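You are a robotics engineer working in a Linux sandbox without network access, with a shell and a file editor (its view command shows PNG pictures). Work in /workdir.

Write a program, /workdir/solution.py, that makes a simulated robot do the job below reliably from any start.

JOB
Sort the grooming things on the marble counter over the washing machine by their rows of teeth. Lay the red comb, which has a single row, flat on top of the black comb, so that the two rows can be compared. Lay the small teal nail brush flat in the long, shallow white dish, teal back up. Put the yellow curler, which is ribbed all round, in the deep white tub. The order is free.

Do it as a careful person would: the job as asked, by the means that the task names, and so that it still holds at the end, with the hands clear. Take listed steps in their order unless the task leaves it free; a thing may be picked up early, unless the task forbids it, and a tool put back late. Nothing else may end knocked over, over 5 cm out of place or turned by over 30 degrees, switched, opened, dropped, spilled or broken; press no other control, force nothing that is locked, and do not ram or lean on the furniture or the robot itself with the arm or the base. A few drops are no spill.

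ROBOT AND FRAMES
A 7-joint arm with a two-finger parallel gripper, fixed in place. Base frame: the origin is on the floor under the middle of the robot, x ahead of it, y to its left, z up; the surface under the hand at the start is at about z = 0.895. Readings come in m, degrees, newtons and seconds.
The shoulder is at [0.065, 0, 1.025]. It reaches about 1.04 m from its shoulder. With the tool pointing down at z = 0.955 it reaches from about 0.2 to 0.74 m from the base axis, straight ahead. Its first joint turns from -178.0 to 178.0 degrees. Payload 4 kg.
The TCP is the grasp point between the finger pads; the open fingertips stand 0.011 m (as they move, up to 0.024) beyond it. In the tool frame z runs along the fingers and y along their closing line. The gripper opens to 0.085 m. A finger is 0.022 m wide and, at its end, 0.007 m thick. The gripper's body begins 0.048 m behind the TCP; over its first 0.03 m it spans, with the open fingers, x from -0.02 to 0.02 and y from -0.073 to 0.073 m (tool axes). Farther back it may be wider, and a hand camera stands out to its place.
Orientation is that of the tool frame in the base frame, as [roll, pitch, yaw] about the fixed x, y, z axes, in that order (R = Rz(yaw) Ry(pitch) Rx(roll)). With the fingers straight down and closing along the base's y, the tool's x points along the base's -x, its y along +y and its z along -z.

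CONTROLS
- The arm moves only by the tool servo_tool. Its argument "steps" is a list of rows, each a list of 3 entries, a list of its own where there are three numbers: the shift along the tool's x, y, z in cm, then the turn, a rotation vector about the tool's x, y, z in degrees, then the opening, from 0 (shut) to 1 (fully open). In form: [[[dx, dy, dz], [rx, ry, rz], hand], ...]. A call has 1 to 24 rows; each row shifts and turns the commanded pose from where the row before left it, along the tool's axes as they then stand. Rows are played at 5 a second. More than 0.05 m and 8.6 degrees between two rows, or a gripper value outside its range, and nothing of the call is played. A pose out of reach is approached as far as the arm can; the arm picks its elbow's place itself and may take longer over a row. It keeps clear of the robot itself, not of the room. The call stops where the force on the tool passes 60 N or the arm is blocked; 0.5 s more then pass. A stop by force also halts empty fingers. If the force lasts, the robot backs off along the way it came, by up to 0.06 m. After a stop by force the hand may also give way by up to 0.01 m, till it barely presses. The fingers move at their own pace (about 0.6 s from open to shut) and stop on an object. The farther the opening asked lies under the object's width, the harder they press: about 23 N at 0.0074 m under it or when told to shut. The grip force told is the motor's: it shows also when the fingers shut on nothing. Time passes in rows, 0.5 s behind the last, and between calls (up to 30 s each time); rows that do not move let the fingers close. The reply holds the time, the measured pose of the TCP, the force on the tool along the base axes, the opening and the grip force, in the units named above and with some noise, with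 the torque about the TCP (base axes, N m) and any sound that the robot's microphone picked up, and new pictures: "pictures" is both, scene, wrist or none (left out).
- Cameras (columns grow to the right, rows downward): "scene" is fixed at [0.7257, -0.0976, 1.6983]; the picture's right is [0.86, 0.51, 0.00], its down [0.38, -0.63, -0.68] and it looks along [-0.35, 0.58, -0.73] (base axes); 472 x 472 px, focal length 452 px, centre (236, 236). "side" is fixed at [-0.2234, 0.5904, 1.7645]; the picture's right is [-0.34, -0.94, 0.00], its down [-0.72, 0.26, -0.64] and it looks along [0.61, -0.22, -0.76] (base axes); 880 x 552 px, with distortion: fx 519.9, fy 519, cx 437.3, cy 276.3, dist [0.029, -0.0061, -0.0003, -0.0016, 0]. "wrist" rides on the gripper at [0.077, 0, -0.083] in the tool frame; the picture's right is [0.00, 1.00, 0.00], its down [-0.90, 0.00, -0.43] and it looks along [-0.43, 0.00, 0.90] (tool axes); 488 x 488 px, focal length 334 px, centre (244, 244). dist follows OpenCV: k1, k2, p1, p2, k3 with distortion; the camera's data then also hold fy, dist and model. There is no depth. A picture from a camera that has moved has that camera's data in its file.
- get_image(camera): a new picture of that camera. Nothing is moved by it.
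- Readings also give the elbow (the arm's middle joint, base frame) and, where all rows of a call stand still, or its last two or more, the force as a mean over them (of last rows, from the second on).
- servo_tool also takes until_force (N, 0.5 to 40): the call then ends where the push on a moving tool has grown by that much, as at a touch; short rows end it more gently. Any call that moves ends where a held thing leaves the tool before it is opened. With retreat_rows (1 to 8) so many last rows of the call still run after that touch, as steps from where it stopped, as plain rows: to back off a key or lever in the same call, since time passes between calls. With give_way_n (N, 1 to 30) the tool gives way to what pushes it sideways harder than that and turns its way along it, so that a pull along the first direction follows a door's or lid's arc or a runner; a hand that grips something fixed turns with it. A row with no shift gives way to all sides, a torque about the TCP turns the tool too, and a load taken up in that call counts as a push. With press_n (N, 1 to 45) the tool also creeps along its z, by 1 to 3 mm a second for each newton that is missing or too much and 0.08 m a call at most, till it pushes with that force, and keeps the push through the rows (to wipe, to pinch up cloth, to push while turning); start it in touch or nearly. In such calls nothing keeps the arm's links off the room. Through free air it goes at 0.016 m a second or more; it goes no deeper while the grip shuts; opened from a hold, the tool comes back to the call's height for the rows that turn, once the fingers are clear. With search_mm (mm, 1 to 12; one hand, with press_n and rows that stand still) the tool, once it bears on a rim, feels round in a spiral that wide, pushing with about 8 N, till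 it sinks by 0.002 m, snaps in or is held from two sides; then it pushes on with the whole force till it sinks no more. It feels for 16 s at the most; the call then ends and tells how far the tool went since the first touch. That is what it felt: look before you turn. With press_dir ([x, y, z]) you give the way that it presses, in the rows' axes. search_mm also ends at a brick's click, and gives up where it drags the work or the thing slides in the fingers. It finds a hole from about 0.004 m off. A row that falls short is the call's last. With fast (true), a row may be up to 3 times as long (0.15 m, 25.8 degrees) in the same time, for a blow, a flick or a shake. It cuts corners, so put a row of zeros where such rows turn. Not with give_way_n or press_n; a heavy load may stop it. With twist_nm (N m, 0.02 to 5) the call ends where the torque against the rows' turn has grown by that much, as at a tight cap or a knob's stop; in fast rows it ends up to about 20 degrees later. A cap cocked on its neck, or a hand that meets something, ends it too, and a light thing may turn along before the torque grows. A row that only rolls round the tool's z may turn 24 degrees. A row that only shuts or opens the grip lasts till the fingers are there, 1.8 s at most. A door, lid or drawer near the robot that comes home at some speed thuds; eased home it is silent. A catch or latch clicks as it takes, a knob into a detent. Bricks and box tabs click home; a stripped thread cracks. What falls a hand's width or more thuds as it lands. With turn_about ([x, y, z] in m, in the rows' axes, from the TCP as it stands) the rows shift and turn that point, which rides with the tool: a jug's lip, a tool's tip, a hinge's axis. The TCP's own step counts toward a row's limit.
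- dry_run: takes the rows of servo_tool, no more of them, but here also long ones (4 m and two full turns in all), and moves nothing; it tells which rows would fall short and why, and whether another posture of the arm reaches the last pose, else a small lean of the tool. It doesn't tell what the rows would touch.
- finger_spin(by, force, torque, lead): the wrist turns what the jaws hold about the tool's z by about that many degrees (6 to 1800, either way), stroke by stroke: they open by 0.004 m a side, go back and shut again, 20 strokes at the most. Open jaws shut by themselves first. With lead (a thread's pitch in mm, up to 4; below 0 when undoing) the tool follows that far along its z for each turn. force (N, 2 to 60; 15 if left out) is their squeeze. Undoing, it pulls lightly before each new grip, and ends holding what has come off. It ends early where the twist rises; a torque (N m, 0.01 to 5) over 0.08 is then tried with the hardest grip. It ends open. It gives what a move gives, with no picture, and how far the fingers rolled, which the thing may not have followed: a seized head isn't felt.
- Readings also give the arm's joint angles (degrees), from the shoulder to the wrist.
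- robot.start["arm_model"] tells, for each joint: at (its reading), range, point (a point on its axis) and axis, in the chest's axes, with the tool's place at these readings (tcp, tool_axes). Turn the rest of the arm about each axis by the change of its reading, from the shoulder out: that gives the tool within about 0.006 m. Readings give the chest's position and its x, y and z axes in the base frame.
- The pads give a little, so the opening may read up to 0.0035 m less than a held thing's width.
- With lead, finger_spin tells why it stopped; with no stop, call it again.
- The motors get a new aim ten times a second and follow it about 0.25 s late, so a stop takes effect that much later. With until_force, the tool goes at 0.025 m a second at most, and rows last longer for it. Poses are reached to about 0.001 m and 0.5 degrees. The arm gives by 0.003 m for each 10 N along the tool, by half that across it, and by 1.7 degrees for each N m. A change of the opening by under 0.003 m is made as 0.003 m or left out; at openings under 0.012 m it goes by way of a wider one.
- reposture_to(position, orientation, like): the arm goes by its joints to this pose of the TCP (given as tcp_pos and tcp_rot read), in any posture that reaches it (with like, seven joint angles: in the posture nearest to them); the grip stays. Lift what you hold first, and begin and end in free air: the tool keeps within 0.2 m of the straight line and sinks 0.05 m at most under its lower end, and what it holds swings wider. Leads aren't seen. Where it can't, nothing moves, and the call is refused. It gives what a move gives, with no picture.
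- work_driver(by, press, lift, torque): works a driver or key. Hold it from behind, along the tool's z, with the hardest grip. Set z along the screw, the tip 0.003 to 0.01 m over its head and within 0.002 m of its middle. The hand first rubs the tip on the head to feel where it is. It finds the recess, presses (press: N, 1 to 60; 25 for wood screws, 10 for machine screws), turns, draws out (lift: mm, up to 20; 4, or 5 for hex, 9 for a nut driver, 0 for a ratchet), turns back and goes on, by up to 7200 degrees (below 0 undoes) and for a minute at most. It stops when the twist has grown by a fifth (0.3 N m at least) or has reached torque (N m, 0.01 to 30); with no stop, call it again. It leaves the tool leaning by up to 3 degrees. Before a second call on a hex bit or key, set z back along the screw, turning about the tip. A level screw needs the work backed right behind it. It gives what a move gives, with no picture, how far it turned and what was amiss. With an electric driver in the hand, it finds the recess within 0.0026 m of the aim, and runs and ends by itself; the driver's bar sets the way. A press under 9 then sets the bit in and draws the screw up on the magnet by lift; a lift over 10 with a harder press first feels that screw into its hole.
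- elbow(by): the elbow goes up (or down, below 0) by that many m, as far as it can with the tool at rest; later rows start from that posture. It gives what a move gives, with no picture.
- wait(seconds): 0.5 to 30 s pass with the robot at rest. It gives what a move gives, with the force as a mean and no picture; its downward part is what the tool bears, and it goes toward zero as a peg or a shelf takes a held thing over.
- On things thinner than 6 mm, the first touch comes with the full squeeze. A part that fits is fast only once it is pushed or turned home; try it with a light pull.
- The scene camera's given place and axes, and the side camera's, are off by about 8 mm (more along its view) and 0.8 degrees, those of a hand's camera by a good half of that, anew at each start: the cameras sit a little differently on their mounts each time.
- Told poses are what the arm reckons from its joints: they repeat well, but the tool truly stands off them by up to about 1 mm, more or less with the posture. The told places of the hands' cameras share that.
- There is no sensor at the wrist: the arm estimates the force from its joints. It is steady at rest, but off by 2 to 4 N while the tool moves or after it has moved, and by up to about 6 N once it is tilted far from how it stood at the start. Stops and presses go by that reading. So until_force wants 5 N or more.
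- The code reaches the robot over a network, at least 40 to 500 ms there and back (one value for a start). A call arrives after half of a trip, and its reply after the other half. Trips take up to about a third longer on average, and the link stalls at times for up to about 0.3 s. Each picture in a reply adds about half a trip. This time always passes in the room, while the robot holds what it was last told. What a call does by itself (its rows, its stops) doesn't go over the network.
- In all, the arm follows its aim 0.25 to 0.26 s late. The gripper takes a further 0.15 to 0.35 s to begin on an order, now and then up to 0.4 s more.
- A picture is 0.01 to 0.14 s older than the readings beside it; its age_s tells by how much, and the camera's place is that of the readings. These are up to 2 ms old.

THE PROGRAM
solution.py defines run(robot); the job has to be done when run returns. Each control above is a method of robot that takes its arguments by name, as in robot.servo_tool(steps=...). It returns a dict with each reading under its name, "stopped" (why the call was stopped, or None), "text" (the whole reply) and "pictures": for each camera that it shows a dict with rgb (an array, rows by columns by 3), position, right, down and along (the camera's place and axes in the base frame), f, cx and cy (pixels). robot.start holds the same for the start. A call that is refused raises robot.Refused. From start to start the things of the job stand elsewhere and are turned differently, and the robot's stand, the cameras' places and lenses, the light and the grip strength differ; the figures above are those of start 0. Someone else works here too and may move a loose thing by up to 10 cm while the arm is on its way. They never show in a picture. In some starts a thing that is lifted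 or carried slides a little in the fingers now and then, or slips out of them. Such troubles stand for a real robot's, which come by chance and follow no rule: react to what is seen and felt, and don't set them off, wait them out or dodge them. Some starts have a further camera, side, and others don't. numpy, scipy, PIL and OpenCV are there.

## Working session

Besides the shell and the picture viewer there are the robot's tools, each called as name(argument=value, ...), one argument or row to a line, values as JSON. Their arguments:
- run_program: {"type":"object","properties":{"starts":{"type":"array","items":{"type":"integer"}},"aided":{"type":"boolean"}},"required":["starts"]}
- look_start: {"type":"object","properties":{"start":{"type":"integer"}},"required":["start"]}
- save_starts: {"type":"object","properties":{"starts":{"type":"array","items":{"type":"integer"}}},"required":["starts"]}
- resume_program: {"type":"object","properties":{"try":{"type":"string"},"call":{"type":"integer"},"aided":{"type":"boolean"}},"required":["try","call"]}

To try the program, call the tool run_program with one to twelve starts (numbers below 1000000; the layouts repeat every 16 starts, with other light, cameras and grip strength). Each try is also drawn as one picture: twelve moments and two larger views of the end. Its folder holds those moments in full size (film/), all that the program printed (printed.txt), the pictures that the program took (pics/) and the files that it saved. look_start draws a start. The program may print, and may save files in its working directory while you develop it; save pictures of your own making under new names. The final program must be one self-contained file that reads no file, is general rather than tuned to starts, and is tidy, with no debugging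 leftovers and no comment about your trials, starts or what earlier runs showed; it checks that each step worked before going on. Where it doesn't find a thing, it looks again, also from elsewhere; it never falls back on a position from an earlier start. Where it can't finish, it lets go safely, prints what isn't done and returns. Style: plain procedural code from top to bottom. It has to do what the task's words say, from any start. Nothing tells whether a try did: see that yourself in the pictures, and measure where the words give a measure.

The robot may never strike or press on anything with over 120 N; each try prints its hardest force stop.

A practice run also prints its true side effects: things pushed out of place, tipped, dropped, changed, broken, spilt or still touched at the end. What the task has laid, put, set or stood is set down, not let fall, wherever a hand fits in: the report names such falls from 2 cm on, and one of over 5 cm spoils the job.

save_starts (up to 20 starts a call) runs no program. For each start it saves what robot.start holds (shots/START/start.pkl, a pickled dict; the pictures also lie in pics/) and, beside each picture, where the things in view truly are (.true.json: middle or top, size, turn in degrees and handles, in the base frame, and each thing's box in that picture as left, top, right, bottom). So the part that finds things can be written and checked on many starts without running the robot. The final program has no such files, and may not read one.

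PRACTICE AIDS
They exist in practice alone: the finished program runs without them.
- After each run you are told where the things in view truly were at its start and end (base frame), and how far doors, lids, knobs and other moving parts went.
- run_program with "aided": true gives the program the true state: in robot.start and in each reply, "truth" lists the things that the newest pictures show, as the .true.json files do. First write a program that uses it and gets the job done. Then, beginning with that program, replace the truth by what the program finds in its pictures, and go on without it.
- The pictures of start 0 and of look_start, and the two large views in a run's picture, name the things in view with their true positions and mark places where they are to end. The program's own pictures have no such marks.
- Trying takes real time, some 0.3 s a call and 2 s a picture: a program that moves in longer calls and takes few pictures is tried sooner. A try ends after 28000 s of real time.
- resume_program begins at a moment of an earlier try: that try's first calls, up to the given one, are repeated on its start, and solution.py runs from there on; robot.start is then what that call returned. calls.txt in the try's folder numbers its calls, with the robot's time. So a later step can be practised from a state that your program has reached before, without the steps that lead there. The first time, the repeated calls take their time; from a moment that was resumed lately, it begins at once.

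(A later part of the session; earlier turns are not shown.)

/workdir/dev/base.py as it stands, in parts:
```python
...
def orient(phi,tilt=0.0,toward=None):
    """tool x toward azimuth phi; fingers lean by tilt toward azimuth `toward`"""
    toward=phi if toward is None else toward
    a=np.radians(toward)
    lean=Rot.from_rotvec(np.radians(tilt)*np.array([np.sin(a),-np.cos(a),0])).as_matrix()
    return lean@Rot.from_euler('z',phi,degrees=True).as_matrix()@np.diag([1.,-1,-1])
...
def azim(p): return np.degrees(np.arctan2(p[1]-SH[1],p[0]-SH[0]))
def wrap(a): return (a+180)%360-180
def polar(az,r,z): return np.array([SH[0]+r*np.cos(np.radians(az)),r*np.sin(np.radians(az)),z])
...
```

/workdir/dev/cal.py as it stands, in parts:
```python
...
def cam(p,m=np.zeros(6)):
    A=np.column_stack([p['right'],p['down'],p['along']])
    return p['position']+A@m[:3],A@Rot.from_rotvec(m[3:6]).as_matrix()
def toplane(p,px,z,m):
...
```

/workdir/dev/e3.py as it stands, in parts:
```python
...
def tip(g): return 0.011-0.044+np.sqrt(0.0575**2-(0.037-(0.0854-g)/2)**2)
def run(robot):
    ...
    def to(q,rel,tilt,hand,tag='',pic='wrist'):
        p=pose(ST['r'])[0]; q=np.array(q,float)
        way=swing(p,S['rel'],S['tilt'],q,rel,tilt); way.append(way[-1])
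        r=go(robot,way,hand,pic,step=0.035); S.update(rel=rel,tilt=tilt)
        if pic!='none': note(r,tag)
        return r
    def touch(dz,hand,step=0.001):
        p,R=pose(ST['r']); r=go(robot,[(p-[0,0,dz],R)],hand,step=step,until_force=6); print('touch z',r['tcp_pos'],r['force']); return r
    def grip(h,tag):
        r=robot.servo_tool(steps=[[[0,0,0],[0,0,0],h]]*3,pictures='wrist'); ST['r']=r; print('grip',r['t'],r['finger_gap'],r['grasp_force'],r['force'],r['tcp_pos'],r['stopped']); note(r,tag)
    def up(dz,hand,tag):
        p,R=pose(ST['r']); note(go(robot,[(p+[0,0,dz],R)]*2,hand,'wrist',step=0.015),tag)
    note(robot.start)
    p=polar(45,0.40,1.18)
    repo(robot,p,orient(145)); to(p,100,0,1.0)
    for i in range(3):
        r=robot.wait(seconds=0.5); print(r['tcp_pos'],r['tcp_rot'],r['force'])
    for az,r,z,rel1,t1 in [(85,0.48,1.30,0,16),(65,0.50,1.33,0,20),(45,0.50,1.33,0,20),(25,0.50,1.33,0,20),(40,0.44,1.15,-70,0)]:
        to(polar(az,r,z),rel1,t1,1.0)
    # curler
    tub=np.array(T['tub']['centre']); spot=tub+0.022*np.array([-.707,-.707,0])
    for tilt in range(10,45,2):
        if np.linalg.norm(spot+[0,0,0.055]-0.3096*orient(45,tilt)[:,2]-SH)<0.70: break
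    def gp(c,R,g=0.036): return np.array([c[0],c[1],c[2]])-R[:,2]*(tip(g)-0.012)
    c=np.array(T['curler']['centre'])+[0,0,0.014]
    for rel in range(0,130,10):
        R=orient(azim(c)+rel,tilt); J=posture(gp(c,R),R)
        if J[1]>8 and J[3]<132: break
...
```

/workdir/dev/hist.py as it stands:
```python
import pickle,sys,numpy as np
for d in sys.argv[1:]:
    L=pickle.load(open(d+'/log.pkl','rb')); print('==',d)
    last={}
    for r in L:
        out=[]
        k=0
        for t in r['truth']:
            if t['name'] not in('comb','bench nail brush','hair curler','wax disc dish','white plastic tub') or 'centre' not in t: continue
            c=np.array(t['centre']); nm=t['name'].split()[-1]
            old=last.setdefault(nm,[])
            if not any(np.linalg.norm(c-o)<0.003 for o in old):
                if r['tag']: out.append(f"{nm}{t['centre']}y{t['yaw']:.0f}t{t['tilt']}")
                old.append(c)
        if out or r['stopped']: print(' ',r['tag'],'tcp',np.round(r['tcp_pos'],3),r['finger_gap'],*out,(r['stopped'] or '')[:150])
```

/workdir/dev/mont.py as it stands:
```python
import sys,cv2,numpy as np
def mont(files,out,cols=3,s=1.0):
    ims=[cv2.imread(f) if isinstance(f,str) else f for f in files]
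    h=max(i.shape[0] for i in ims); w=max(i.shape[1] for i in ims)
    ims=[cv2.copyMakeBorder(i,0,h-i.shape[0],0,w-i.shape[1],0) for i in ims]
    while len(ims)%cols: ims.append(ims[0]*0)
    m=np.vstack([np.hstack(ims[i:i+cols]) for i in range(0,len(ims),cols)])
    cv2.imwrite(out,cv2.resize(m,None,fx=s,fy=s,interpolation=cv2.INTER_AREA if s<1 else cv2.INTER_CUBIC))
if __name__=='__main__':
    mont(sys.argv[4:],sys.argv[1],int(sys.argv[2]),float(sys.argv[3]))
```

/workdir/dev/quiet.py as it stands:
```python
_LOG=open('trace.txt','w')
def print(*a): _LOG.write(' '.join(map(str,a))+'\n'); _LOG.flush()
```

View /tmp/m.png

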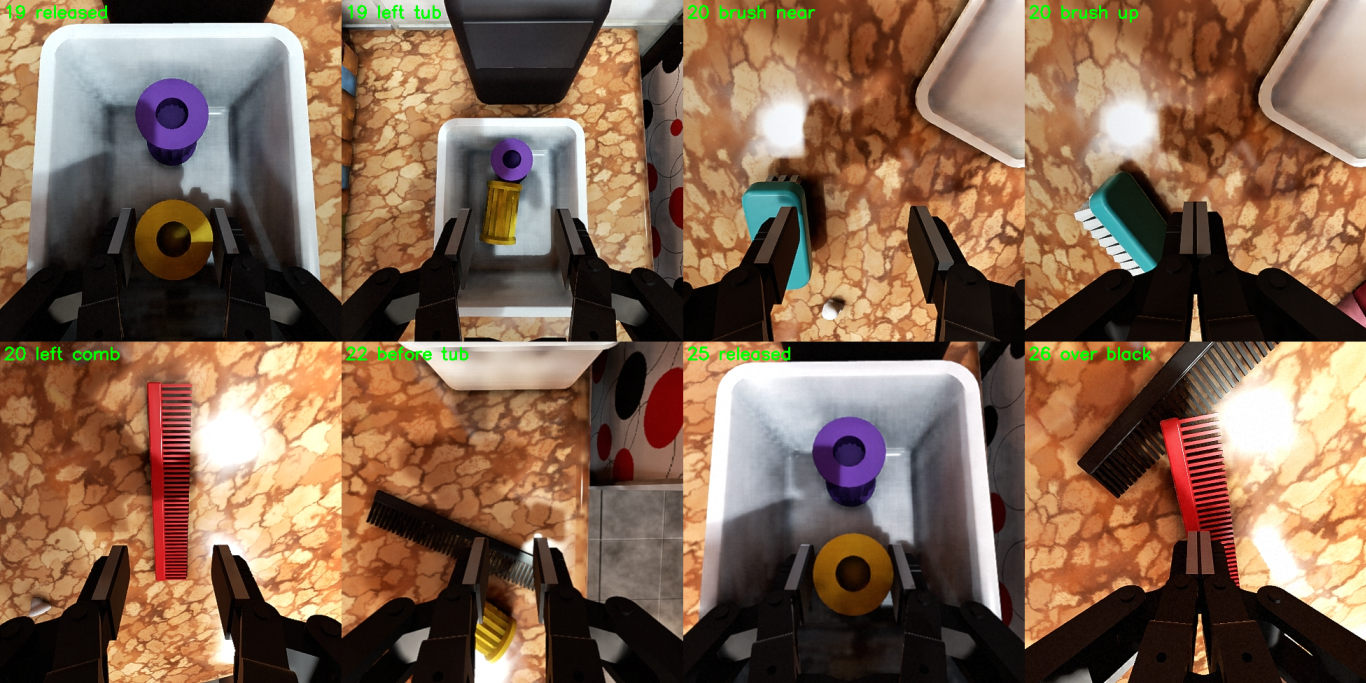

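```bash
cd /workdir; python3 - <<'E'
s=open('dev/e3.py').read()
head=s[:s.index('    # curler')]
head=head.replace("[(85,0.48,1.30,0,16),(65,0.50,1.33,0,20),(45,0.50,1.33,0,20),(25,0.50,1.33,0,20),(40,0.44,1.15,-70,0)]","[(65,0.50,1.33,0,20),(45,0.50,1.33,0,20),(40,0.44,1.15,-70,0)]")
body='''
    def looks(c,yaw,tag):
        c=np.array(c); rel=(yaw-azim(c)+90)%180-90
        to([c[0],c[1],1.08],S['rel'],0,0.7,'',pic='none')
        to([c[0],c[1],1.05],rel+(50 if rel<0 else -50),0,0.7,tag+' a')
        to([c[0],c[1],1.02],rel,0,0.7,tag+' b'); to([c[0],c[1],0.975],rel,0,0.7,tag+' c')
        to([c[0],c[1],1.05],rel,0,0.7,'',pic='none')
    def quarter(g0,g1,phi,t0,t1,hand,rel_hand,w,depth,tag):
        """g0: grip point before, g1: after"""
        def at(g,t,dz=0,back=0):
            R=orient(phi,t); q=np.array(g)-R[:,2]*(tip(w)-depth+back)+[0,0,dz]; return q,wrap(phi-azim(q))
        q,rel=at(g0,t0,0.07); to(q,rel,t0,hand,tag+' hover')
        q,rel=at(g0,t0); to(q,rel,t0,hand,tag+' at'); grip(0,tag+' grip'); up(0.03,0,'')
        q,rel=at(g1,t1,0.02); to(q,rel,t1,0,tag+' turned'); q,rel=at(g1,t1,0.008); to(q,rel,t1,0,'',pic='none')
        touch(0.012,0); grip(rel_hand,tag+' released'); up(0.08,rel_hand,tag+' left')
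    c=np.array(T['curler']['centre']); phi=azim(c)+80; d=np.array([np.cos(np.radians(phi)),np.sin(np.radians(phi)),0])
    quarter([c[0],c[1],Z+0.045],np.array([c[0],c[1],Z+0.018])+0.015*d,phi,55,-35,0.7,0.6,0.036,0.008,'cdown')
    c=np.array(T['curler']['centre']); looks(c,phi,'clying'); c=np.array(T['curler']['centre'])
    quarter(c+0.015*d,[c[0],c[1],Z+0.045],phi,-35,55,0.7,0.6,0.036,0.008,'cup')
    c=np.array(T['curler']['centre']); looks(c,phi,'cstand')
    # brush to a free spot
    def relof(t,q): return (t['yaw']-azim(q)+90)%180-90
    q=np.array([*T['brush']['centre'][:2],1.02]); to(q,relof(T['brush'],q),0,0.65,'brush hover')
    q=np.array([*T['brush']['centre'][:2],0.96]); rel=relof(T['brush'],q); to(q,rel,0,0.65,'brush near')
    q[2]=Z+0.013+tip(0.034); to(q,rel,0,0.65,'',pic='none'); grip(0,'brush grip'); up(0.025,0,'brush up')
    h=q[2]; q=polar(66,0.40,h+0.025); to(q,0,0,0,'',pic='none'); q[2]=h+0.008; to(q,0,0,0,'',pic='none'); touch(0.012,0); grip(0.55,'released'); up(0.09,0.55,'left')
    phi=66-90
    for k,(t0,t1) in enumerate([(-35,45),(-40,50),(50,-40),(45,-35)]):
        c=np.array(T['brush']['centre']); d=np.array([np.cos(np.radians(phi)),np.sin(np.radians(phi)),0])
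        off=[np.array([0,0,0.006]),-0.006*d,np.array([0,0,-0.004]),-0.006*d][k]
        off1=[-0.006*d,np.array([0,0,-0.004]),-0.006*d,np.array([0,0,0.006])][k]
        quarter(c+off,np.array([c[0],c[1],Z+0.017])+off1,phi,t0,t1,1.0,1.0,0.08,0.004,f'b{k}')
        looks(T['brush']['centre'],66,f'bstate{k}')
    # wrist limit
    q=polar(45,0.45,1.05)
    for rel in (120,165,180,195):
        r=to(q,rel,0,1.0,'',pic='none'); print('rel',rel,r['joint angles'],r['elbow'],r['stopped'])
    pickle.dump(log,open('log.pkl','wb'))
'''
open('dev/e4.py','w').write(head+body)
E
cat dev/quiet.py dev/base.py dev/e4.py > solution.py
```

```text
(no output)
```

run_program(
  starts=[29],
  aided=true,
)

```text
start 29: the program ran to its end; ended at 266 s after 107 calls; force stops 0; side effects: none; picture: runs/007_start29/film.png
truly, at the start (base frame, m): comb middle [0.431, 0.098, 0.897], turned -48.0 degrees; comb middle [0.537, 0.221, 0.897], turned 47.0 degrees; bench nail brush middle [0.204, 0.313, 0.911], turned 177.0 degrees; wax disc dish top [0.227, 0.53, 0.899], turned 168.0 degrees; hair curler middle [0.339, 0.285, 0.925], turned -115.0 degrees; white plastic tub top [0.666, 0.344, 0.899], turned -45.0 degrees; cotton wool ball middle [0.319, 0.424, 0.902]; white plastic tub middle [0.666, 0.344, 0.934], turned -45.0 degrees; wax disc dish middle [0.227, 0.53, 0.901], turned 168.0 degrees; hair curler middle [0.694, 0.372, 0.929], turned -45.0 degrees; washing machine programme dial middle [0.269, 0.19, 0.757], turned to 0.0 degrees (shut 0.0, open 270.0)
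truly, at the end (base frame, m): comb middle [0.431, 0.098, 0.897], turned -48.0 degrees; comb middle [0.537, 0.221, 0.897], turned 47.0 degrees; bench nail brush middle [0.221, 0.363, 0.911], turned -114.0 degrees; wax disc dish top [0.227, 0.53, 0.899], turned 168.0 degrees; hair curler middle [0.341, 0.276, 0.925], turned -105.0 degrees; cotton wool ball middle [0.319, 0.424, 0.902]; wax disc dish middle [0.227, 0.53, 0.901], turned 168.0 degrees; white plastic tub middle [0.666, 0.344, 0.934], turned -45.0 degrees; washing machine programme dial middle [0.269, 0.19, 0.757], turned to 0.0 degrees (shut 0.0, open 270.0); hair curler middle [0.694, 0.372, 0.929], turned -45.0 degrees; washing machine half load key middle [0.104, 0.361, 0.768], slid to -0.0 (shut 0.0, open 0.004); manicure case middle [0.761, 0.425, 0.971], turned -45.0 degrees; light blue cleaning cloth middle [0.4, 0.71, 1.171], its own corners [[0.376, 0.718, 1.155], [0.451, 0.659, 1.157], [0.492, 0.723, 1.155], [0.313, 0.802, 1.158]], 41% lying open; washing machine power key middle [0.076, 0.389, 0.768], slid to -0.0 (shut 0.0, open 0.004); right woven basket middle [0.411, 0.734, 1.02], turned -45.0 degrees; right woven basket lid middle [0.41, 0.733, 1.15], turned to -0.0 degrees (shut 0.0, open 92.0)
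truly, parts that move: washing machine programme dial turns from 0 (shut) to 270 (open) degrees: 0 at the start, 0 to 0 on the way, 0 at the end; right woven basket lid turns from 0 (shut) to 92 (open) degrees: -0 at the start, -0 to -0 on the way, -0 at the end; towel radiator return valve turns from 0 (shut) to 180 (open) degrees: 180 at the start, 180 to 180 on the way, 180 at the end; washing machine half load key slides from 0 (shut) to 4 (open) mm: -0 at the start, -0 to -0 on the way, -0 at the end; washing machine power key slides from 0 (shut) to 4 (open) mm: -0 at the start, -0 to -0 on the way, -0 at the end; washing machine soap drawer slides from 0 (shut) to 150 (open) mm: 0 at the start, 0 to 0 on the way, 0 at the end; washing machine door turns from 0 (shut) to 125 (open) degrees: 0 at the start, 0 to 0 on the way, 0 at the end
```

```bash
cd /workdir; python3 dev/hist.py runs/007_start29 | grep -v 'tub\[' | cut -c1-140; tail -8 runs/007_start29/trace.txt | cut -c1-200; grep -E '^grip' runs/007_start29/trace.txt | cut -c1-30 | tr '\n' ';';  grep -E '^go' runs/007_start29/trace.txt | awk '{ if ($0 ~ /deg [1-9]/) print }' | cut -c1-150; python3 - <<'E'
import sys,pickle,cv2; sys.path.insert(0,'dev')
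from mont import mont
L=pickle.load(open(f'runs/007_start29/log.pkl','rb'))
tags=['clying a','clying b','clying c','cup at','cup turned','b0 at','bstate0 a','bstate0 b','bstate0 c','b1 at','bstate1 a','bstate1 b','bstate1 c','bstate2 b','b3 at']
ims=[cv2.putText(r['pictures']['wrist']['rgb'][...,::-1].copy(),r['tag'],(5,25),0,0.8,(0,255,0),2) for r in L if r['tag'] in tags]
mont(ims,'/tmp/m.png',5,0.6)
E
```

```text
== runs/007_start29
  cdown turned tcp [0.326 0.305 0.946] 0.0376 curler[0.339, 0.286, 0.933]y-145t90 
  cdown released tcp [0.325 0.304 0.927] 0.0513 curler[0.34, 0.286, 0.913]y-145t90 
  brush up tcp [0.204 0.313 0.957] 0.0338 brush[0.203, 0.313, 0.936]y177t0 
  released tcp [0.223 0.366 0.932] 0.0464 brush[0.223, 0.365, 0.911]y-114t0 
  b0 at tcp [0.228 0.362 0.924] 0.0851 curler[0.34, 0.278, 0.925]y-105t0 
  b0 turned tcp [0.212 0.37  0.939] 0.0802 brush[0.222, 0.365, 0.93]y-114t80 
  b1 turned tcp [0.216 0.368 0.934] 0.0802 brush[0.223, 0.365, 0.934]y-114t168 
  b1 released tcp [0.217 0.368 0.914] 0.0851 brush[0.22, 0.365, 0.911]y-111t180 
  b2 turned tcp [0.219 0.364 0.939] 0.0806 brush[0.217, 0.365, 0.931]y-114t90 
  b3 grip tcp [0.21  0.368 0.918] 0.0802 brush[0.221, 0.362, 0.911]y-114t78 
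  b3 turned tcp [0.226 0.361 0.945] 0.0802 brush[0.221, 0.362, 0.932]y-114t2 
go t 259.8 err mm [ 0.4  0.  -0.7] deg 0.32 J [11.6, 28.5, -54.0, 80.3, 22.6, 82.5, 100.0] F [-0.7, -1.4, -0.4] gap 0.0851
rel 120 [11.6, 28.5, -54.0, 80.3, 22.6, 82.5, 100.0] [0.254, 0.0319, 1.3969] None
go t 262.3 err mm [-0.2  0.3  0.8] deg 0.33 J [7.6, 32.8, -65.2, 80.1, 29.8, 85.6, 138.7] F [0.2, -2.0, -0.6] gap 0.0851
rel 165 [7.6, 32.8, -65.2, 80.1, 29.8, 85.6, 138.7] [0.2819, 0.02, 1.382] None
go t 263.7 err mm [ 0.3  0.  -0.2] deg 0.41 J [5.6, 35.3, -70.3, 80.0, 32.7, 87.0, 151.2] F [0.2, -1.1, -1.0] gap 0.0851
rel 180 [5.6, 35.3, -70.3, 80.0, 32.7, 87.0, 151.2] [0.298, 0.014, 1.3721] None
go t 265.4 err mm [ 0.1 -0.1  0.5] deg 0.41 J [5.0, 37.1, -73.9, 79.9, 35.4, 88.6, 163.5] F [-0.2, -1.8, -0.2] gap 0.0851
rel 195 [5.0, 37.1, -73.9, 79.9, 35.4, 88.6, 163.5] [0.309, 0.012, 1.3639] None
grip 29.5 0.0376 40.6 [-1.7, -;grip 41.2 0.0513 0.0 [0.2, -0.;grip 61.4 0.038 40.5 [-0.1, 0.;grip 73.5 0.0513 0.0 [-0.4, 0.;grip 98.3 0.0338 40.8 [0.2, -1;grip 110.0 0.0464 0.1 [-0.4, -;grip 120.7 0.0802 40.6 [0.0, -;grip 133.4 0.0851 0.0 [-0.2, 1;grip 154.6 0.0802 40.7 [-0.6, ;grip 167.1 0.0851 0.0 [0.1, 1.;grip 191.9 0.0806 41.2 [-1.9, ;grip 203.7 0.0851 0.1 [-1.7, -;grip 227.6 0.0802 40.7 [0.2, 0;grip 239.6 0.0851 0.0 [-1.0, -;
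```

View /tmp/m.png

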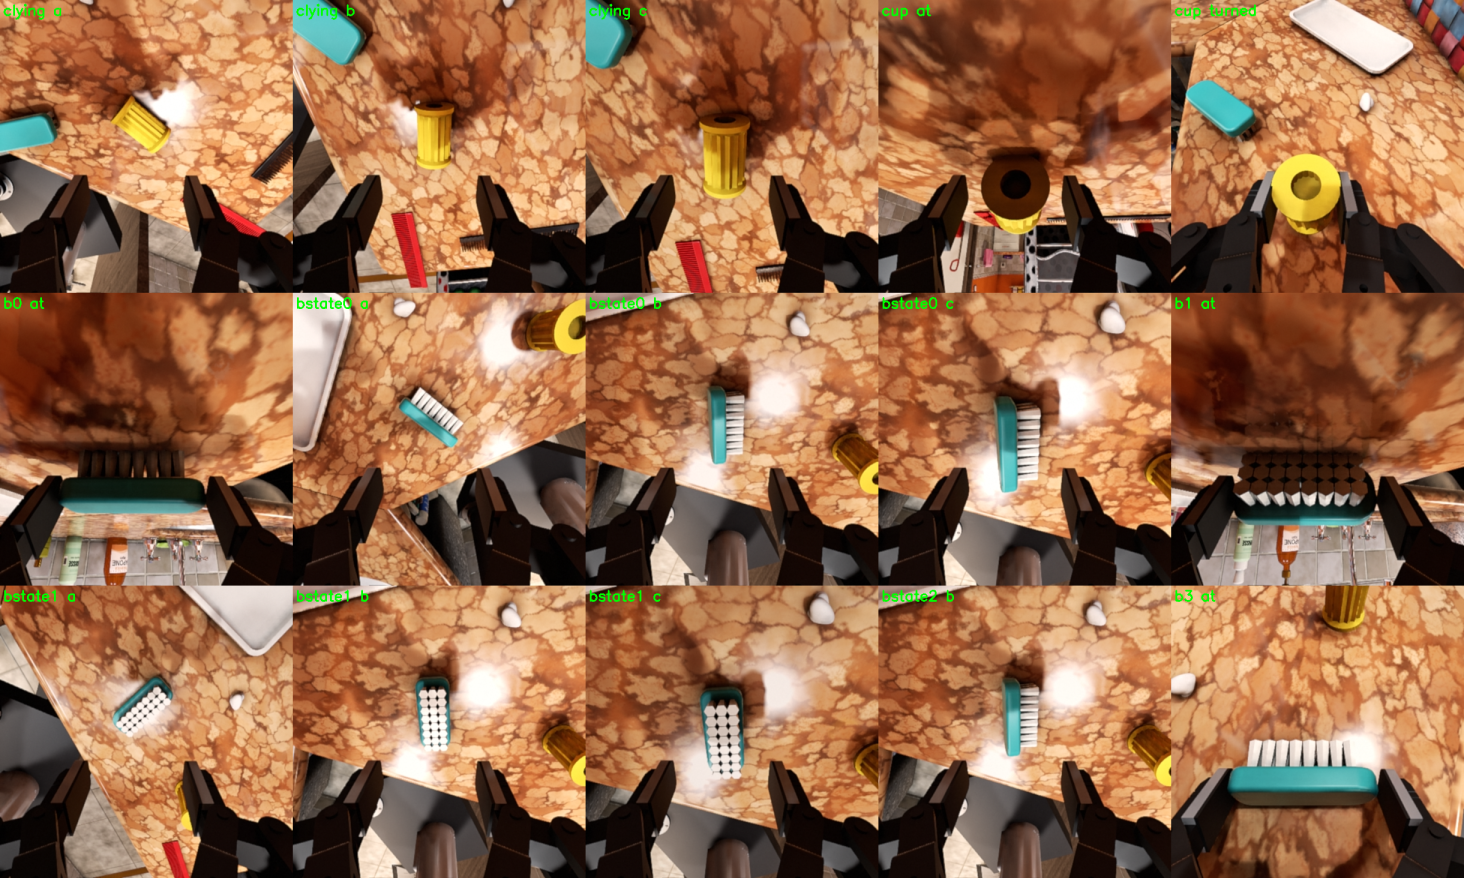

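```bash
cd /workdir; cat > dev/p1.py <<'E'
"""Put the yellow curler in the tub, the nail brush in the dish and the red comb on the black one.

Everything is found with the hand camera, whose mount is first calibrated on the marble's pattern.
Lengths are in m, angles in degrees. A hand pose is (TCP, yaw, tilt): the tool's x, on which side
the camera sits, points to the azimuth yaw, and the fingers lean that way by tilt.
"""
import cv2
import numpy as np
from scipy.optimize import least_squares, minimize
from scipy.spatial import cKDTree
from scipy.spatial.transform import Rotation

UP = np.array([0.0, 0.0, 1.0])
COUNTER = 0.895
SHOULDER = np.array([0.06, 0.0, 1.025])
UPPER_ARM, FOREARM, HAND = 0.4208, 0.3143, 0.3096
OPEN = 0.085

# The part of each thing that shows its colour: length, width, corner radius, and its bottom and
# top, measured from the thing's middle.
SHAPES = {
    "red comb": ("red", 0.170, 0.030, 0.001, -0.002, 0.002),
    "black comb": ("black", 0.170, 0.030, 0.001, -0.002, 0.002),
    "brush": ("teal", 0.080, 0.034, 0.011, 0.003, 0.015),
    "curler": ("yellow", 0.036, 0.036, 0.018, -0.030, 0.030),
    "purple curler": ("purple", 0.036, 0.036, 0.018, -0.030, 0.030),
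    "dish": ("white", 0.180, 0.082, 0.012, -0.002, 0.006),
    "tub": ("white", 0.150, 0.115, 0.014, 0.035, 0.039),
}
# The ways in which a thing can rest: its roll about its x and the height of its middle.
STANCES = {
    "red comb": [(0, 0.002)],
    "black comb": [(0, 0.002)],
    "brush": [(0, 0.016), (78, 0.016), (-78, 0.016), (180, 0.016)],
    "curler": [(0, 0.030), (90, 0.018)],
    "purple curler": [(0, 0.034)],
    "dish": [(0, 0.006)],
    "tub": [(0, 0.039)],
}


# ---------------------------------------------------------------- geometry

def wrap(angle):
    return (angle + 180.0) % 360.0 - 180.0


def heading(yaw):
    return np.array([np.cos(np.radians(yaw)), np.sin(np.radians(yaw)), 0.0])


def turned(yaw, pitch=0.0, roll=0.0):
    return Rotation.from_euler("ZYX", [yaw, pitch, roll], degrees=True).as_matrix()


def tool_axes(yaw, tilt):
    return turned(yaw, -tilt, 180.0)


def azimuth(point):
    return np.degrees(np.arctan2(point[1] - SHOULDER[1], point[0] - SHOULDER[0]))


def reach(point):
    return np.hypot(*(point - SHOULDER)[:2])


def polar(angle, radius, z):
    return np.append((SHOULDER + radius * heading(angle))[:2], z)


def fingertip(gap):
    """How far the fingertips stand beyond the TCP; they swing out on their links as they shut."""
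    return np.sqrt(0.0575 ** 2 - (gap / 2 - 0.0057) ** 2) - 0.033


def corners(name):
    """Points whose convex hull is the coloured part of a thing, in the thing's own frame."""
    _, length, width, radius, bottom, top = SHAPES[name]
    angles = np.radians(np.arange(7.5, 360, 15))
    ring = np.column_stack([np.cos(angles), np.sin(angles)])
    ring = np.sign(ring) * [length / 2 - radius, width / 2 - radius] + radius * ring
    return np.vstack([np.insert(ring, 2, z, axis=1) for z in (bottom, top)])


def patch(xs, ys, z=0.0):
    """A level grid of points."""
    return np.stack(np.broadcast_arrays(xs[None, :], ys[:, None], z), axis=-1)


def placed(thing, points):
    """Points of a thing's own frame in the base frame."""
    return points @ turned(thing["yaw"], 0.0, thing["roll"]).T + thing["at"]


# ---------------------------------------------------------------- pictures

def ramp(value, low, high):
    return np.clip((value - low) / (high - low), 0.0, 1.0).astype(np.float32)


def colour_maps(rgb):
    """How much each pixel looks like each material, with the marble as the colour reference."""
    image = cv2.GaussianBlur(rgb.astype(np.float32) / 255, (0, 0), 0.7)
    hue, saturation, value = cv2.split(cv2.cvtColor(image, cv2.COLOR_RGB2HSV))
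    hue = (hue + 60) % 360 - 60
    chroma = saturation * value
    stone = (hue > 10) & (hue < 42) & (saturation > 0.3) & (value > 0.25)
    if stone.sum() < 2000:
        stone_hue, stone_value = 25.0, 0.6
    else:
        stone_hue, stone_value = np.median(hue[stone]), np.median(value[stone])
    around = cv2.resize(cv2.medianBlur(rgb[::8, ::8].max(axis=2), 21), rgb.shape[1::-1]) / 255
    light = value / np.maximum(around, 0.6 * stone_value)
    coloured = ramp(chroma, 0.03, 0.08)
    red = ramp(hue / stone_hue, 0.55, 0.3) * ramp(saturation, 0.15, 0.35) * ramp(hue, -35, -20)
    yellow = ramp(saturation * hue / 60, 0.34, 0.46) * ramp(hue - stone_hue, 3, 11)
    maps = {
        "red": red * coloured,
        "yellow": yellow * ramp(hue, 80, 70) * coloured,
        "teal": ramp(abs(hue - 178), 35, 22) * ramp(saturation, 0.14, 0.3) * ramp(chroma, 0.01, 0.04),
        "purple": ramp(abs(hue - 268), 32, 22) * ramp(saturation, 0.25, 0.45),
        "white": ramp(saturation, 0.33, 0.15) * ramp(light, 0.3, 0.5),
    }
    grey = ramp(chroma / stone_value, 0.25, 0.1) * ramp(light, 0.95, 0.7)
    maps["black"] = np.maximum(ramp(light, 0.55, 0.3), 0.8 * grey)
    stone = ramp(abs(hue - stone_hue), 22, 14) * ramp(saturation, 0.15, 0.3) * ramp(light, 0.25, 0.45)
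    maps["marble"] = stone * (1 - maps["red"]) * (1 - maps["yellow"])
    return maps


def project(view, points):
    local = (points - view["origin"]) @ view["axes"]
    return local[..., :2] / np.maximum(local[..., 2:], 0.005) * view["f"] + view["centre"]


def unproject(view, pixels, z):
    rays = np.insert((pixels - view["centre"]) / view["f"], 2, 1.0, axis=1) @ view["axes"].T
    return view["origin"] + rays * ((z - view["origin"][2]) / rays[:, 2:])


def sample(image, pixels):
    pixels = np.atleast_3d(pixels.T).T.astype(np.float32)
    return cv2.remap(image, pixels[..., 0], pixels[..., 1], cv2.INTER_LINEAR)


def mounted(view, mount):
    """The view from the camera's true place: the told one, shifted and turned by mount."""
    origin, axes = view["told"]
    return dict(view, origin=origin + axes @ mount[:3],
                axes=axes @ Rotation.from_rotvec(mount[3:6]).as_matrix())


def tool_pose(reply):
    axes = Rotation.from_euler("xyz", reply["tcp_rot"], degrees=True).as_matrix()
    return np.array(reply["tcp_pos"], dtype=float), axes


def make_view(reply, mount):
    """A hand camera picture with its colour maps and a map of where the fingers leave it clear."""
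    picture = reply["pictures"]["wrist"]
    axes = np.column_stack([picture["right"], picture["down"], picture["along"]])
    view = colour_maps(picture["rgb"])
    view.update(told=(np.array(picture["position"]), axes), f=picture["f"],
                centre=np.array([picture["cx"], picture["cy"]]) - 0.5,
                grey=cv2.cvtColor(picture["rgb"], cv2.COLOR_RGB2GRAY).astype(np.float32))
    view = mounted(view, mount)
    tcp, tool = tool_pose(reply)
    half, tip = reply["finger_gap"] / 2, fingertip(reply["finger_gap"])
    pad = [(0.012, half - 0.001, tip + 0.002), (0.012, half + 0.009, tip + 0.002),
           (0.012, half - 0.001, tip - 0.04), (0.015, half + 0.03, tip - 0.047)]
    links = [(0.021, half, tip - 0.037), (0.021, half + 0.03, tip - 0.046),
             (0.021, 0.004, -0.075), (0.021, 0.075, -0.07)]
    view["clear"] = np.ones_like(view["grey"])
    for part in (pad, links):
        for side in (-1, 1):
            points = np.array([(x * k, y * side, z) for x, y, z in part for k in (-1, 1)])
            hull = cv2.convexHull(project(view, points @ tool.T + tcp).astype(np.int32))
            cv2.fillConvexPoly(view["clear"], hull, 0.0)
    return view


def without(view, colour):
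    """The view with whatever has that colour counted as hiding what lies under it."""
    cover = (view[colour] > 0.5).astype(np.uint8)
    cover = cv2.morphologyEx(cover, cv2.MORPH_OPEN, np.ones((2, 2), np.uint8))
    cover = cv2.morphologyEx(cover, cv2.MORPH_CLOSE, np.ones((13, 13), np.uint8))
    return dict(view, clear=view["clear"] * (1 - cv2.dilate(cover, np.ones((5, 5), np.uint8))))


def seen(views, key, points):
    """One map of each view at a grid of points, and how clearly each view shows them."""
    pixels = [project(view, points) for view in views]
    return (np.array([sample(view[key], p) for view, p in zip(views, pixels)]),
            np.array([sample(view["clear"], p) for view, p in zip(views, pixels)]))


def share(views, key, points):
    values, clear = seen(views, key, points)
    return (values * clear).sum() / (clear.sum() + 1e-6)


# ---------------------------------------------------------------- calibration

def marble_features(view):
    """Keypoints of the picture as laid flat on the counter: places, pixels and descriptors."""
    cell = 0.0013
    steps = np.arange(-0.15, 0.95, cell)
    pixels = project(view, patch(steps, steps, COUNTER))
    usable = sample(cv2.blur(view["marble"], (9, 9)) * view["clear"], pixels) > 0.6
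    sift = cv2.SIFT_create(2500, contrastThreshold=0.02, enable_precise_upscale=True)
    keys, descriptors = sift.detectAndCompute(sample(view["grey"], pixels).astype(np.uint8),
                                              usable.astype(np.uint8))
    places = steps[0] + cell * np.array([key.pt for key in keys]).reshape(-1, 2)
    return places, project(view, np.insert(places, 2, COUNTER, axis=1)), descriptors


def calibrate(views):
    """The camera's mounting error and the counter's height that make the views of the marble
    agree, and the spots at which they do agree, which are bare counter."""
    features = [marble_features(view) for view in views]
    pairs = []
    for i, (places_i, pixels_i, descriptors_i) in enumerate(features):
        for j, (places_j, pixels_j, descriptors_j) in enumerate(features[:i]):
            if min(len(places_i), len(places_j)) < 20:
                continue
            near = np.linalg.norm(places_i[:, None] - places_j[None], axis=2) < 0.04
            found = cv2.BFMatcher().knnMatch(descriptors_i, descriptors_j, 2, near.astype(np.uint8))
            found = [m[0] for m in found if len(m) == 2 and m[0].distance < 0.65 * m[1].distance]
            if len(found) > 15:
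                pairs.append((i, pixels_i[[m.queryIdx for m in found]],
                              j, pixels_j[[m.trainIdx for m in found]]))
    if len(pairs) < 3:
        return None

    def on_counter(x, most):
        moved = [mounted(view, x) for view in views]
        return [np.vstack([unproject(moved[pair[k]], pair[k + 1][::1 + len(pair[1]) // most],
                                     COUNTER + x[6])[:, :2] for pair in pairs]) for k in (0, 2)]

    def misfit(x):
        first, second = on_counter(x, 100)
        return np.append((first - second).ravel() / 0.0007, x / ([0.005] * 3 + [0.008] * 3 + [0.001]))

    x = np.zeros(7)
    for loss in ("soft_l1", "cauchy"):
        x = least_squares(misfit, x, loss=loss, x_scale=0.003).x
    first, second = on_counter(x, 10000)
    return x[:6], COUNTER + x[6], first[np.linalg.norm(first - second, axis=1) < 0.002]


def free_reach(bare):
    """For each whole degree of azimuth, how far out the counter is free of anything tall."""
    offsets = bare - SHOULDER[:2]
    offsets = offsets[cKDTree(bare).query(bare, k=4)[0][:, -1] < 0.02]
    angles, radii = np.degrees(np.arctan2(offsets[:, 1], offsets[:, 0])), np.hypot(*offsets.T)
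    return np.array([radii[abs(wrap(angles - a)) < 1.5].max(initial=0.55) for a in range(360)])


# ---------------------------------------------------------------- finding things

def outline_match(views, name, middle, axes, depths=(0.0008, 0.002, 0.004)):
    """The colour contrast (0 to 1) along the outline that the thing would have in this pose,
    and the part of that outline that is in sight."""
    colour = SHAPES[name][0]
    points = corners(name) @ axes.T + middle
    total = weight = 0.0
    for view in views:
        hull = cv2.convexHull(project(view, points).astype(np.float32))[:, 0]
        hull = np.vstack([hull, hull[:1]])
        run = np.append(0.0, np.cumsum(np.linalg.norm(np.diff(hull, axis=0), axis=1)))
        stations = np.linspace(0, run[-1], 160, endpoint=False)
        rim = np.column_stack([np.interp(stations, run, hull[:, k]) for k in (0, 1)])
        along = np.roll(rim, -1, axis=0) - np.roll(rim, 1, axis=0)
        outward = along[:, ::-1] * [1, -1] / (np.linalg.norm(along, axis=1, keepdims=True) + 1e-6)
        scale = view["f"] / max((middle - view["origin"]) @ view["axes"][:, 2], 0.05)
        offsets = np.maximum(np.array(depths) * scale, 0.8)[:, None, None] * outward
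        clear = sample(view["clear"], rim - offsets) * sample(view["clear"], rim + offsets)
        contrast = sample(view[colour], rim - offsets) - sample(view[colour], rim + offsets)
        total += (contrast * clear).mean()
        weight += clear.mean()
    return total / (weight + 0.05), weight


def fit_outline(views, name, pose_of, steps, stiffness):
    """The parameters, in units of steps, at which pose_of gives the outline that matches best."""
    def cost(x):
        return np.dot(stiffness, x ** 2) - outline_match(views, name, *pose_of(x * steps))[0]

    x = np.zeros(len(steps))
    for size in (1.0, 0.4):
        simplex = x + size * np.vstack([np.zeros(len(x)), np.eye(len(x))])
        x = minimize(cost, x, method="Nelder-Mead",
                     options={"initial_simplex": simplex, "xatol": 0.03, "fatol": 0.002}).x
    return x * steps


def search(s, views, name, middle, span):
    """The spot and yaw near middle at which the thing's footprint has its colour and marble lies
    around it."""
    colour, length, width, _, bottom, top = SHAPES[name]
    cell = 0.0025
    steps = np.arange(-span, span, cell)
    grid = patch(middle[0] + steps, middle[1] + steps,
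                 s["counter"] + STANCES[name][0][1] + (bottom + top) / 2)
    values, clear = seen(views, colour, grid)
    if colour == "white":
        mean = np.where(clear > 0.5, values, 1.0).min(axis=0)  # glare moves from view to view
    else:
        mean = (values * clear).sum(axis=0) / (clear.sum(axis=0) + 1e-6)
    known = (clear.max(axis=0) > 0.5).astype(np.float32)
    marble = (seen(views, "marble", grid)[0] * clear).max(axis=0)
    offsets = grid - SHOULDER
    angles = np.degrees(np.arctan2(offsets[..., 1], offsets[..., 0])).round().astype(int) % 360
    allowed = np.hypot(offsets[..., 0], offsets[..., 1]) < s["free"][angles] + (name == "tub") * 0.3
    half = int((np.hypot(length, width) / 2 + 0.015) / cell)
    kernel = patch(*[np.arange(-half, half + 1) * cell] * 2)
    best = (0.0, None, None)
    for yaw in range(0, 180, 5) if length > width else [0]:
        beyond = (abs(kernel @ turned(yaw))[..., :2] - [length / 2, width / 2]).max(axis=-1)
        inside, band = [(m / m.sum()).astype(np.float32)
                        for m in (beyond < 0, (beyond > 0.003) & (beyond < 0.014))]
        cover, colour_in, band_cover, colour_out, marble_out = [
            cv2.filter2D(image * known, -1, weights, borderType=cv2.BORDER_CONSTANT)
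            for image, weights in ((1, inside), (mean, inside), (1, band), (mean, band), (marble, band))]
        band_cover = np.maximum(band_cover, 0.4)
        score = (colour_in / np.maximum(cover, 0.6) - colour_out / band_cover) * allowed
        score *= 0.4 + 0.6 * marble_out / band_cover
        index = np.unravel_index(score.argmax(), score.shape)
        if score[index] > best[0]:
            best = (score[index], grid[index], yaw)
    return best


def fit_stance(s, views, name, spot, yaw, roll, height):
    start = np.append(spot[:2], s["counter"] + height)
    x = fit_outline(views, name, lambda x: (start + x[:3], turned(yaw + x[3], 0.0, roll)),
                    np.array([0.004, 0.004, 0.004, 5.0]), np.array([0.0, 0.0, 0.01, 0.0]))
    thing = {"at": start + x[:3], "yaw": yaw + x[3], "roll": roll}
    thing["match"], thing["sight"] = outline_match(views, name, thing["at"],
                                                   turned(thing["yaw"], 0.0, roll))
    if name == "brush":
        middle_line = patch(np.linspace(-0.022, 0.022, 12), np.linspace(-0.004, 0.004, 3))
        if roll == 0:
            thing["match"] *= share(views, "teal", placed(thing, middle_line + 0.016 * UP))
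        else:
            bristles = placed(thing, middle_line + [0, 0.012 * np.sin(np.radians(roll)), -0.012])
            thing["match"] *= (1 - share(views, "teal", bristles)) * (
                0.6 + 0.4 * share(views, "white", bristles))
    return thing


def locate(s, views, name, middle, span):
    """The pose of a thing within span of middle, or None where the views don't show it."""
    if name == "black comb":
        views = [without(view, "red") for view in views]
    score, spot, yaw = search(s, views, name, middle, span)
    if score < 0.04:
        return None
    views = [view for view in views if seen([view], "clear", spot[None, None])[0].sum() > 0.5] or views
    fits = [fit_stance(s, views, name, spot, yaw + more, roll, height)
            for roll, height in STANCES[name]
            for more in ((0, 45, 90, 135) if name == "curler" and roll else (0,))]
    thing = max(fits, key=lambda fit: fit["match"])
    thing["score"] = score
    return thing


def teeth_side(view, comb):
    """Over 0 where the comb's teeth lie on its +y side, from the ripple along either side."""
    ripple = []
    for side in (1, -1):
        strip = patch(np.arange(-0.075, 0.075, 0.0004), side * np.linspace(0.007, 0.012, 8), 0.002)
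        grey, clear = seen([view], "grey", placed(comb, strip))
        profile = np.log(grey[0].mean(axis=0, keepdims=True) + 10)
        fine = cv2.GaussianBlur(profile, (0, 0), 1) - cv2.GaussianBlur(profile, (0, 0), 4)
        ripple.append((abs(fine[0]) * clear[0].min(axis=0)).sum() + 1e-6)
    return np.log(ripple[0] / ripple[1])
E
cat > dev/t1.py <<'E'
import sys,pickle,time,numpy as np,cv2,glob
sys.path.insert(0,'dev')
from p1 import *
from mont import mont
def prep(d):
    L=pickle.load(open(d+'/log.pkl','rb'))
    n=5 if '003_' in d else 4 if '007_' in d else 6
    V=[make_view(r,np.zeros(6)) for r in L[1:1+n]]
    m,z,bare=calibrate(V)
    return L,n,dict(mount=m,counter=z,free=free_reach(bare),bare=bare)
if __name__=='__main__':
    out={}
    for d in sorted(glob.glob('runs/00[3567]_*')):
        t=time.time(); L,n,s=prep(d); out[d]=(n,s)
        print(d,np.round(s['mount'][:3]*1000,1),np.round(np.degrees(s['mount'][3:]),2),round(s['counter'],4),len(s['bare']),round(time.time()-t,1))
    pickle.dump(out,open('dev/cal.pkl','wb'))
    ims=[]
    for d in ['runs/005_start0','runs/006_start20','runs/006_start25','runs/006_start29']:
        s=out[d][1]; im=np.zeros((440,440,3),np.uint8)
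        P=lambda p:(int(((p[0]-p[1])/2**.5+0.6)*400),int((1.1-(p[0]+p[1])/2**.5)*400))
        for b in s['bare']: cv2.circle(im,P(b),1,(255,255,255),-1)
        for a in range(-10,110): cv2.circle(im,P(polar(a,s['free'][a],0)),2,(0,0,255),-1)
        for u in (0.4,0.5,0.6,0.7,0.8): cv2.putText(im,str(u),(0,int((1.1-u)*400)),0,.4,(0,255,0))
        ims.append(im)
    mont(ims,'/tmp/m.png',4,0.9)
E
python3 dev/t1.py
```

```text
runs/003_start1 [ 0.7 -1.4 -4.6] [-0.07  0.13 -0.35] 0.8963 1689 1.6
runs/003_start12 [-0.8 -3.7  0.5] [-0.05  0.27  0.49] 0.895 2960 1.4
runs/003_start15 [ 3.4  1.4 14.2] [ 0.03 -0.14 -0.03] 0.8951 3549 1.6
runs/003_start2 [-3.5 -4.1  4.4] [-0.09  0.13  0.13] 0.8954 3318 1.5
runs/003_start5 [ 0.6 -2.   3.8] [-0.05  0.14  0.08] 0.8946 3828 1.5
runs/003_start9 [ 0.7 -2.5 10.3] [0.14 0.04 0.2 ] 0.8967 3441 1.4
runs/005_start0 [ 0.3 -2.7 15.2] [-0.   -0.44  0.49] 0.8947 3646 2.0
runs/006_start19 [ -0.6  -5.1 -10.5] [ 0.13 -0.29  0.12] 0.8937 4237 1.7
runs/006_start20 [ 0.1 -1.5  6.9] [-0.53  0.03  0.38] 0.8957 4451 1.8
runs/006_start22 [1.  2.8 0.1] [ 0.17 -0.16  0.28] 0.8949 5026 2.0
runs/006_start23 [-1.2 -1.9  1.3] [ 0.38 -0.11  0.39] 0.896 4163 2.0
runs/006_start24 [-1.5 -1.4 -5.6] [-0.21 -0.23  0.05] 0.8939 4105 1.9
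runs/006_start25 [  1.9  -2.2 -10. ] [-0.25 -0.06  0.36] 0.8959 4566 2.0
runs/006_start26 [-2.8  5.1 -0.4] [ 0.12  0.44 -0.19] 0.895 4073 1.9
runs/006_start27 [-0.7  2.7 -0.3] [-0.15  0.42 -0.44] 0.8935 4620 2.0
runs/006_start29 [ 6.3 -0.5 -2.2] [-0.01  0.07 -0.28] 0.8945 4357 2.0
runs/006_start30 [ 3.8  3.3 -6.5] [ 0.07 -0.4   0.14] 0.8942 4754 2.0
runs/007_start29 [ 5.9 -2.4  0.5] [-0.06  0.1  -0.18] 0.8897 1901 1.0
```

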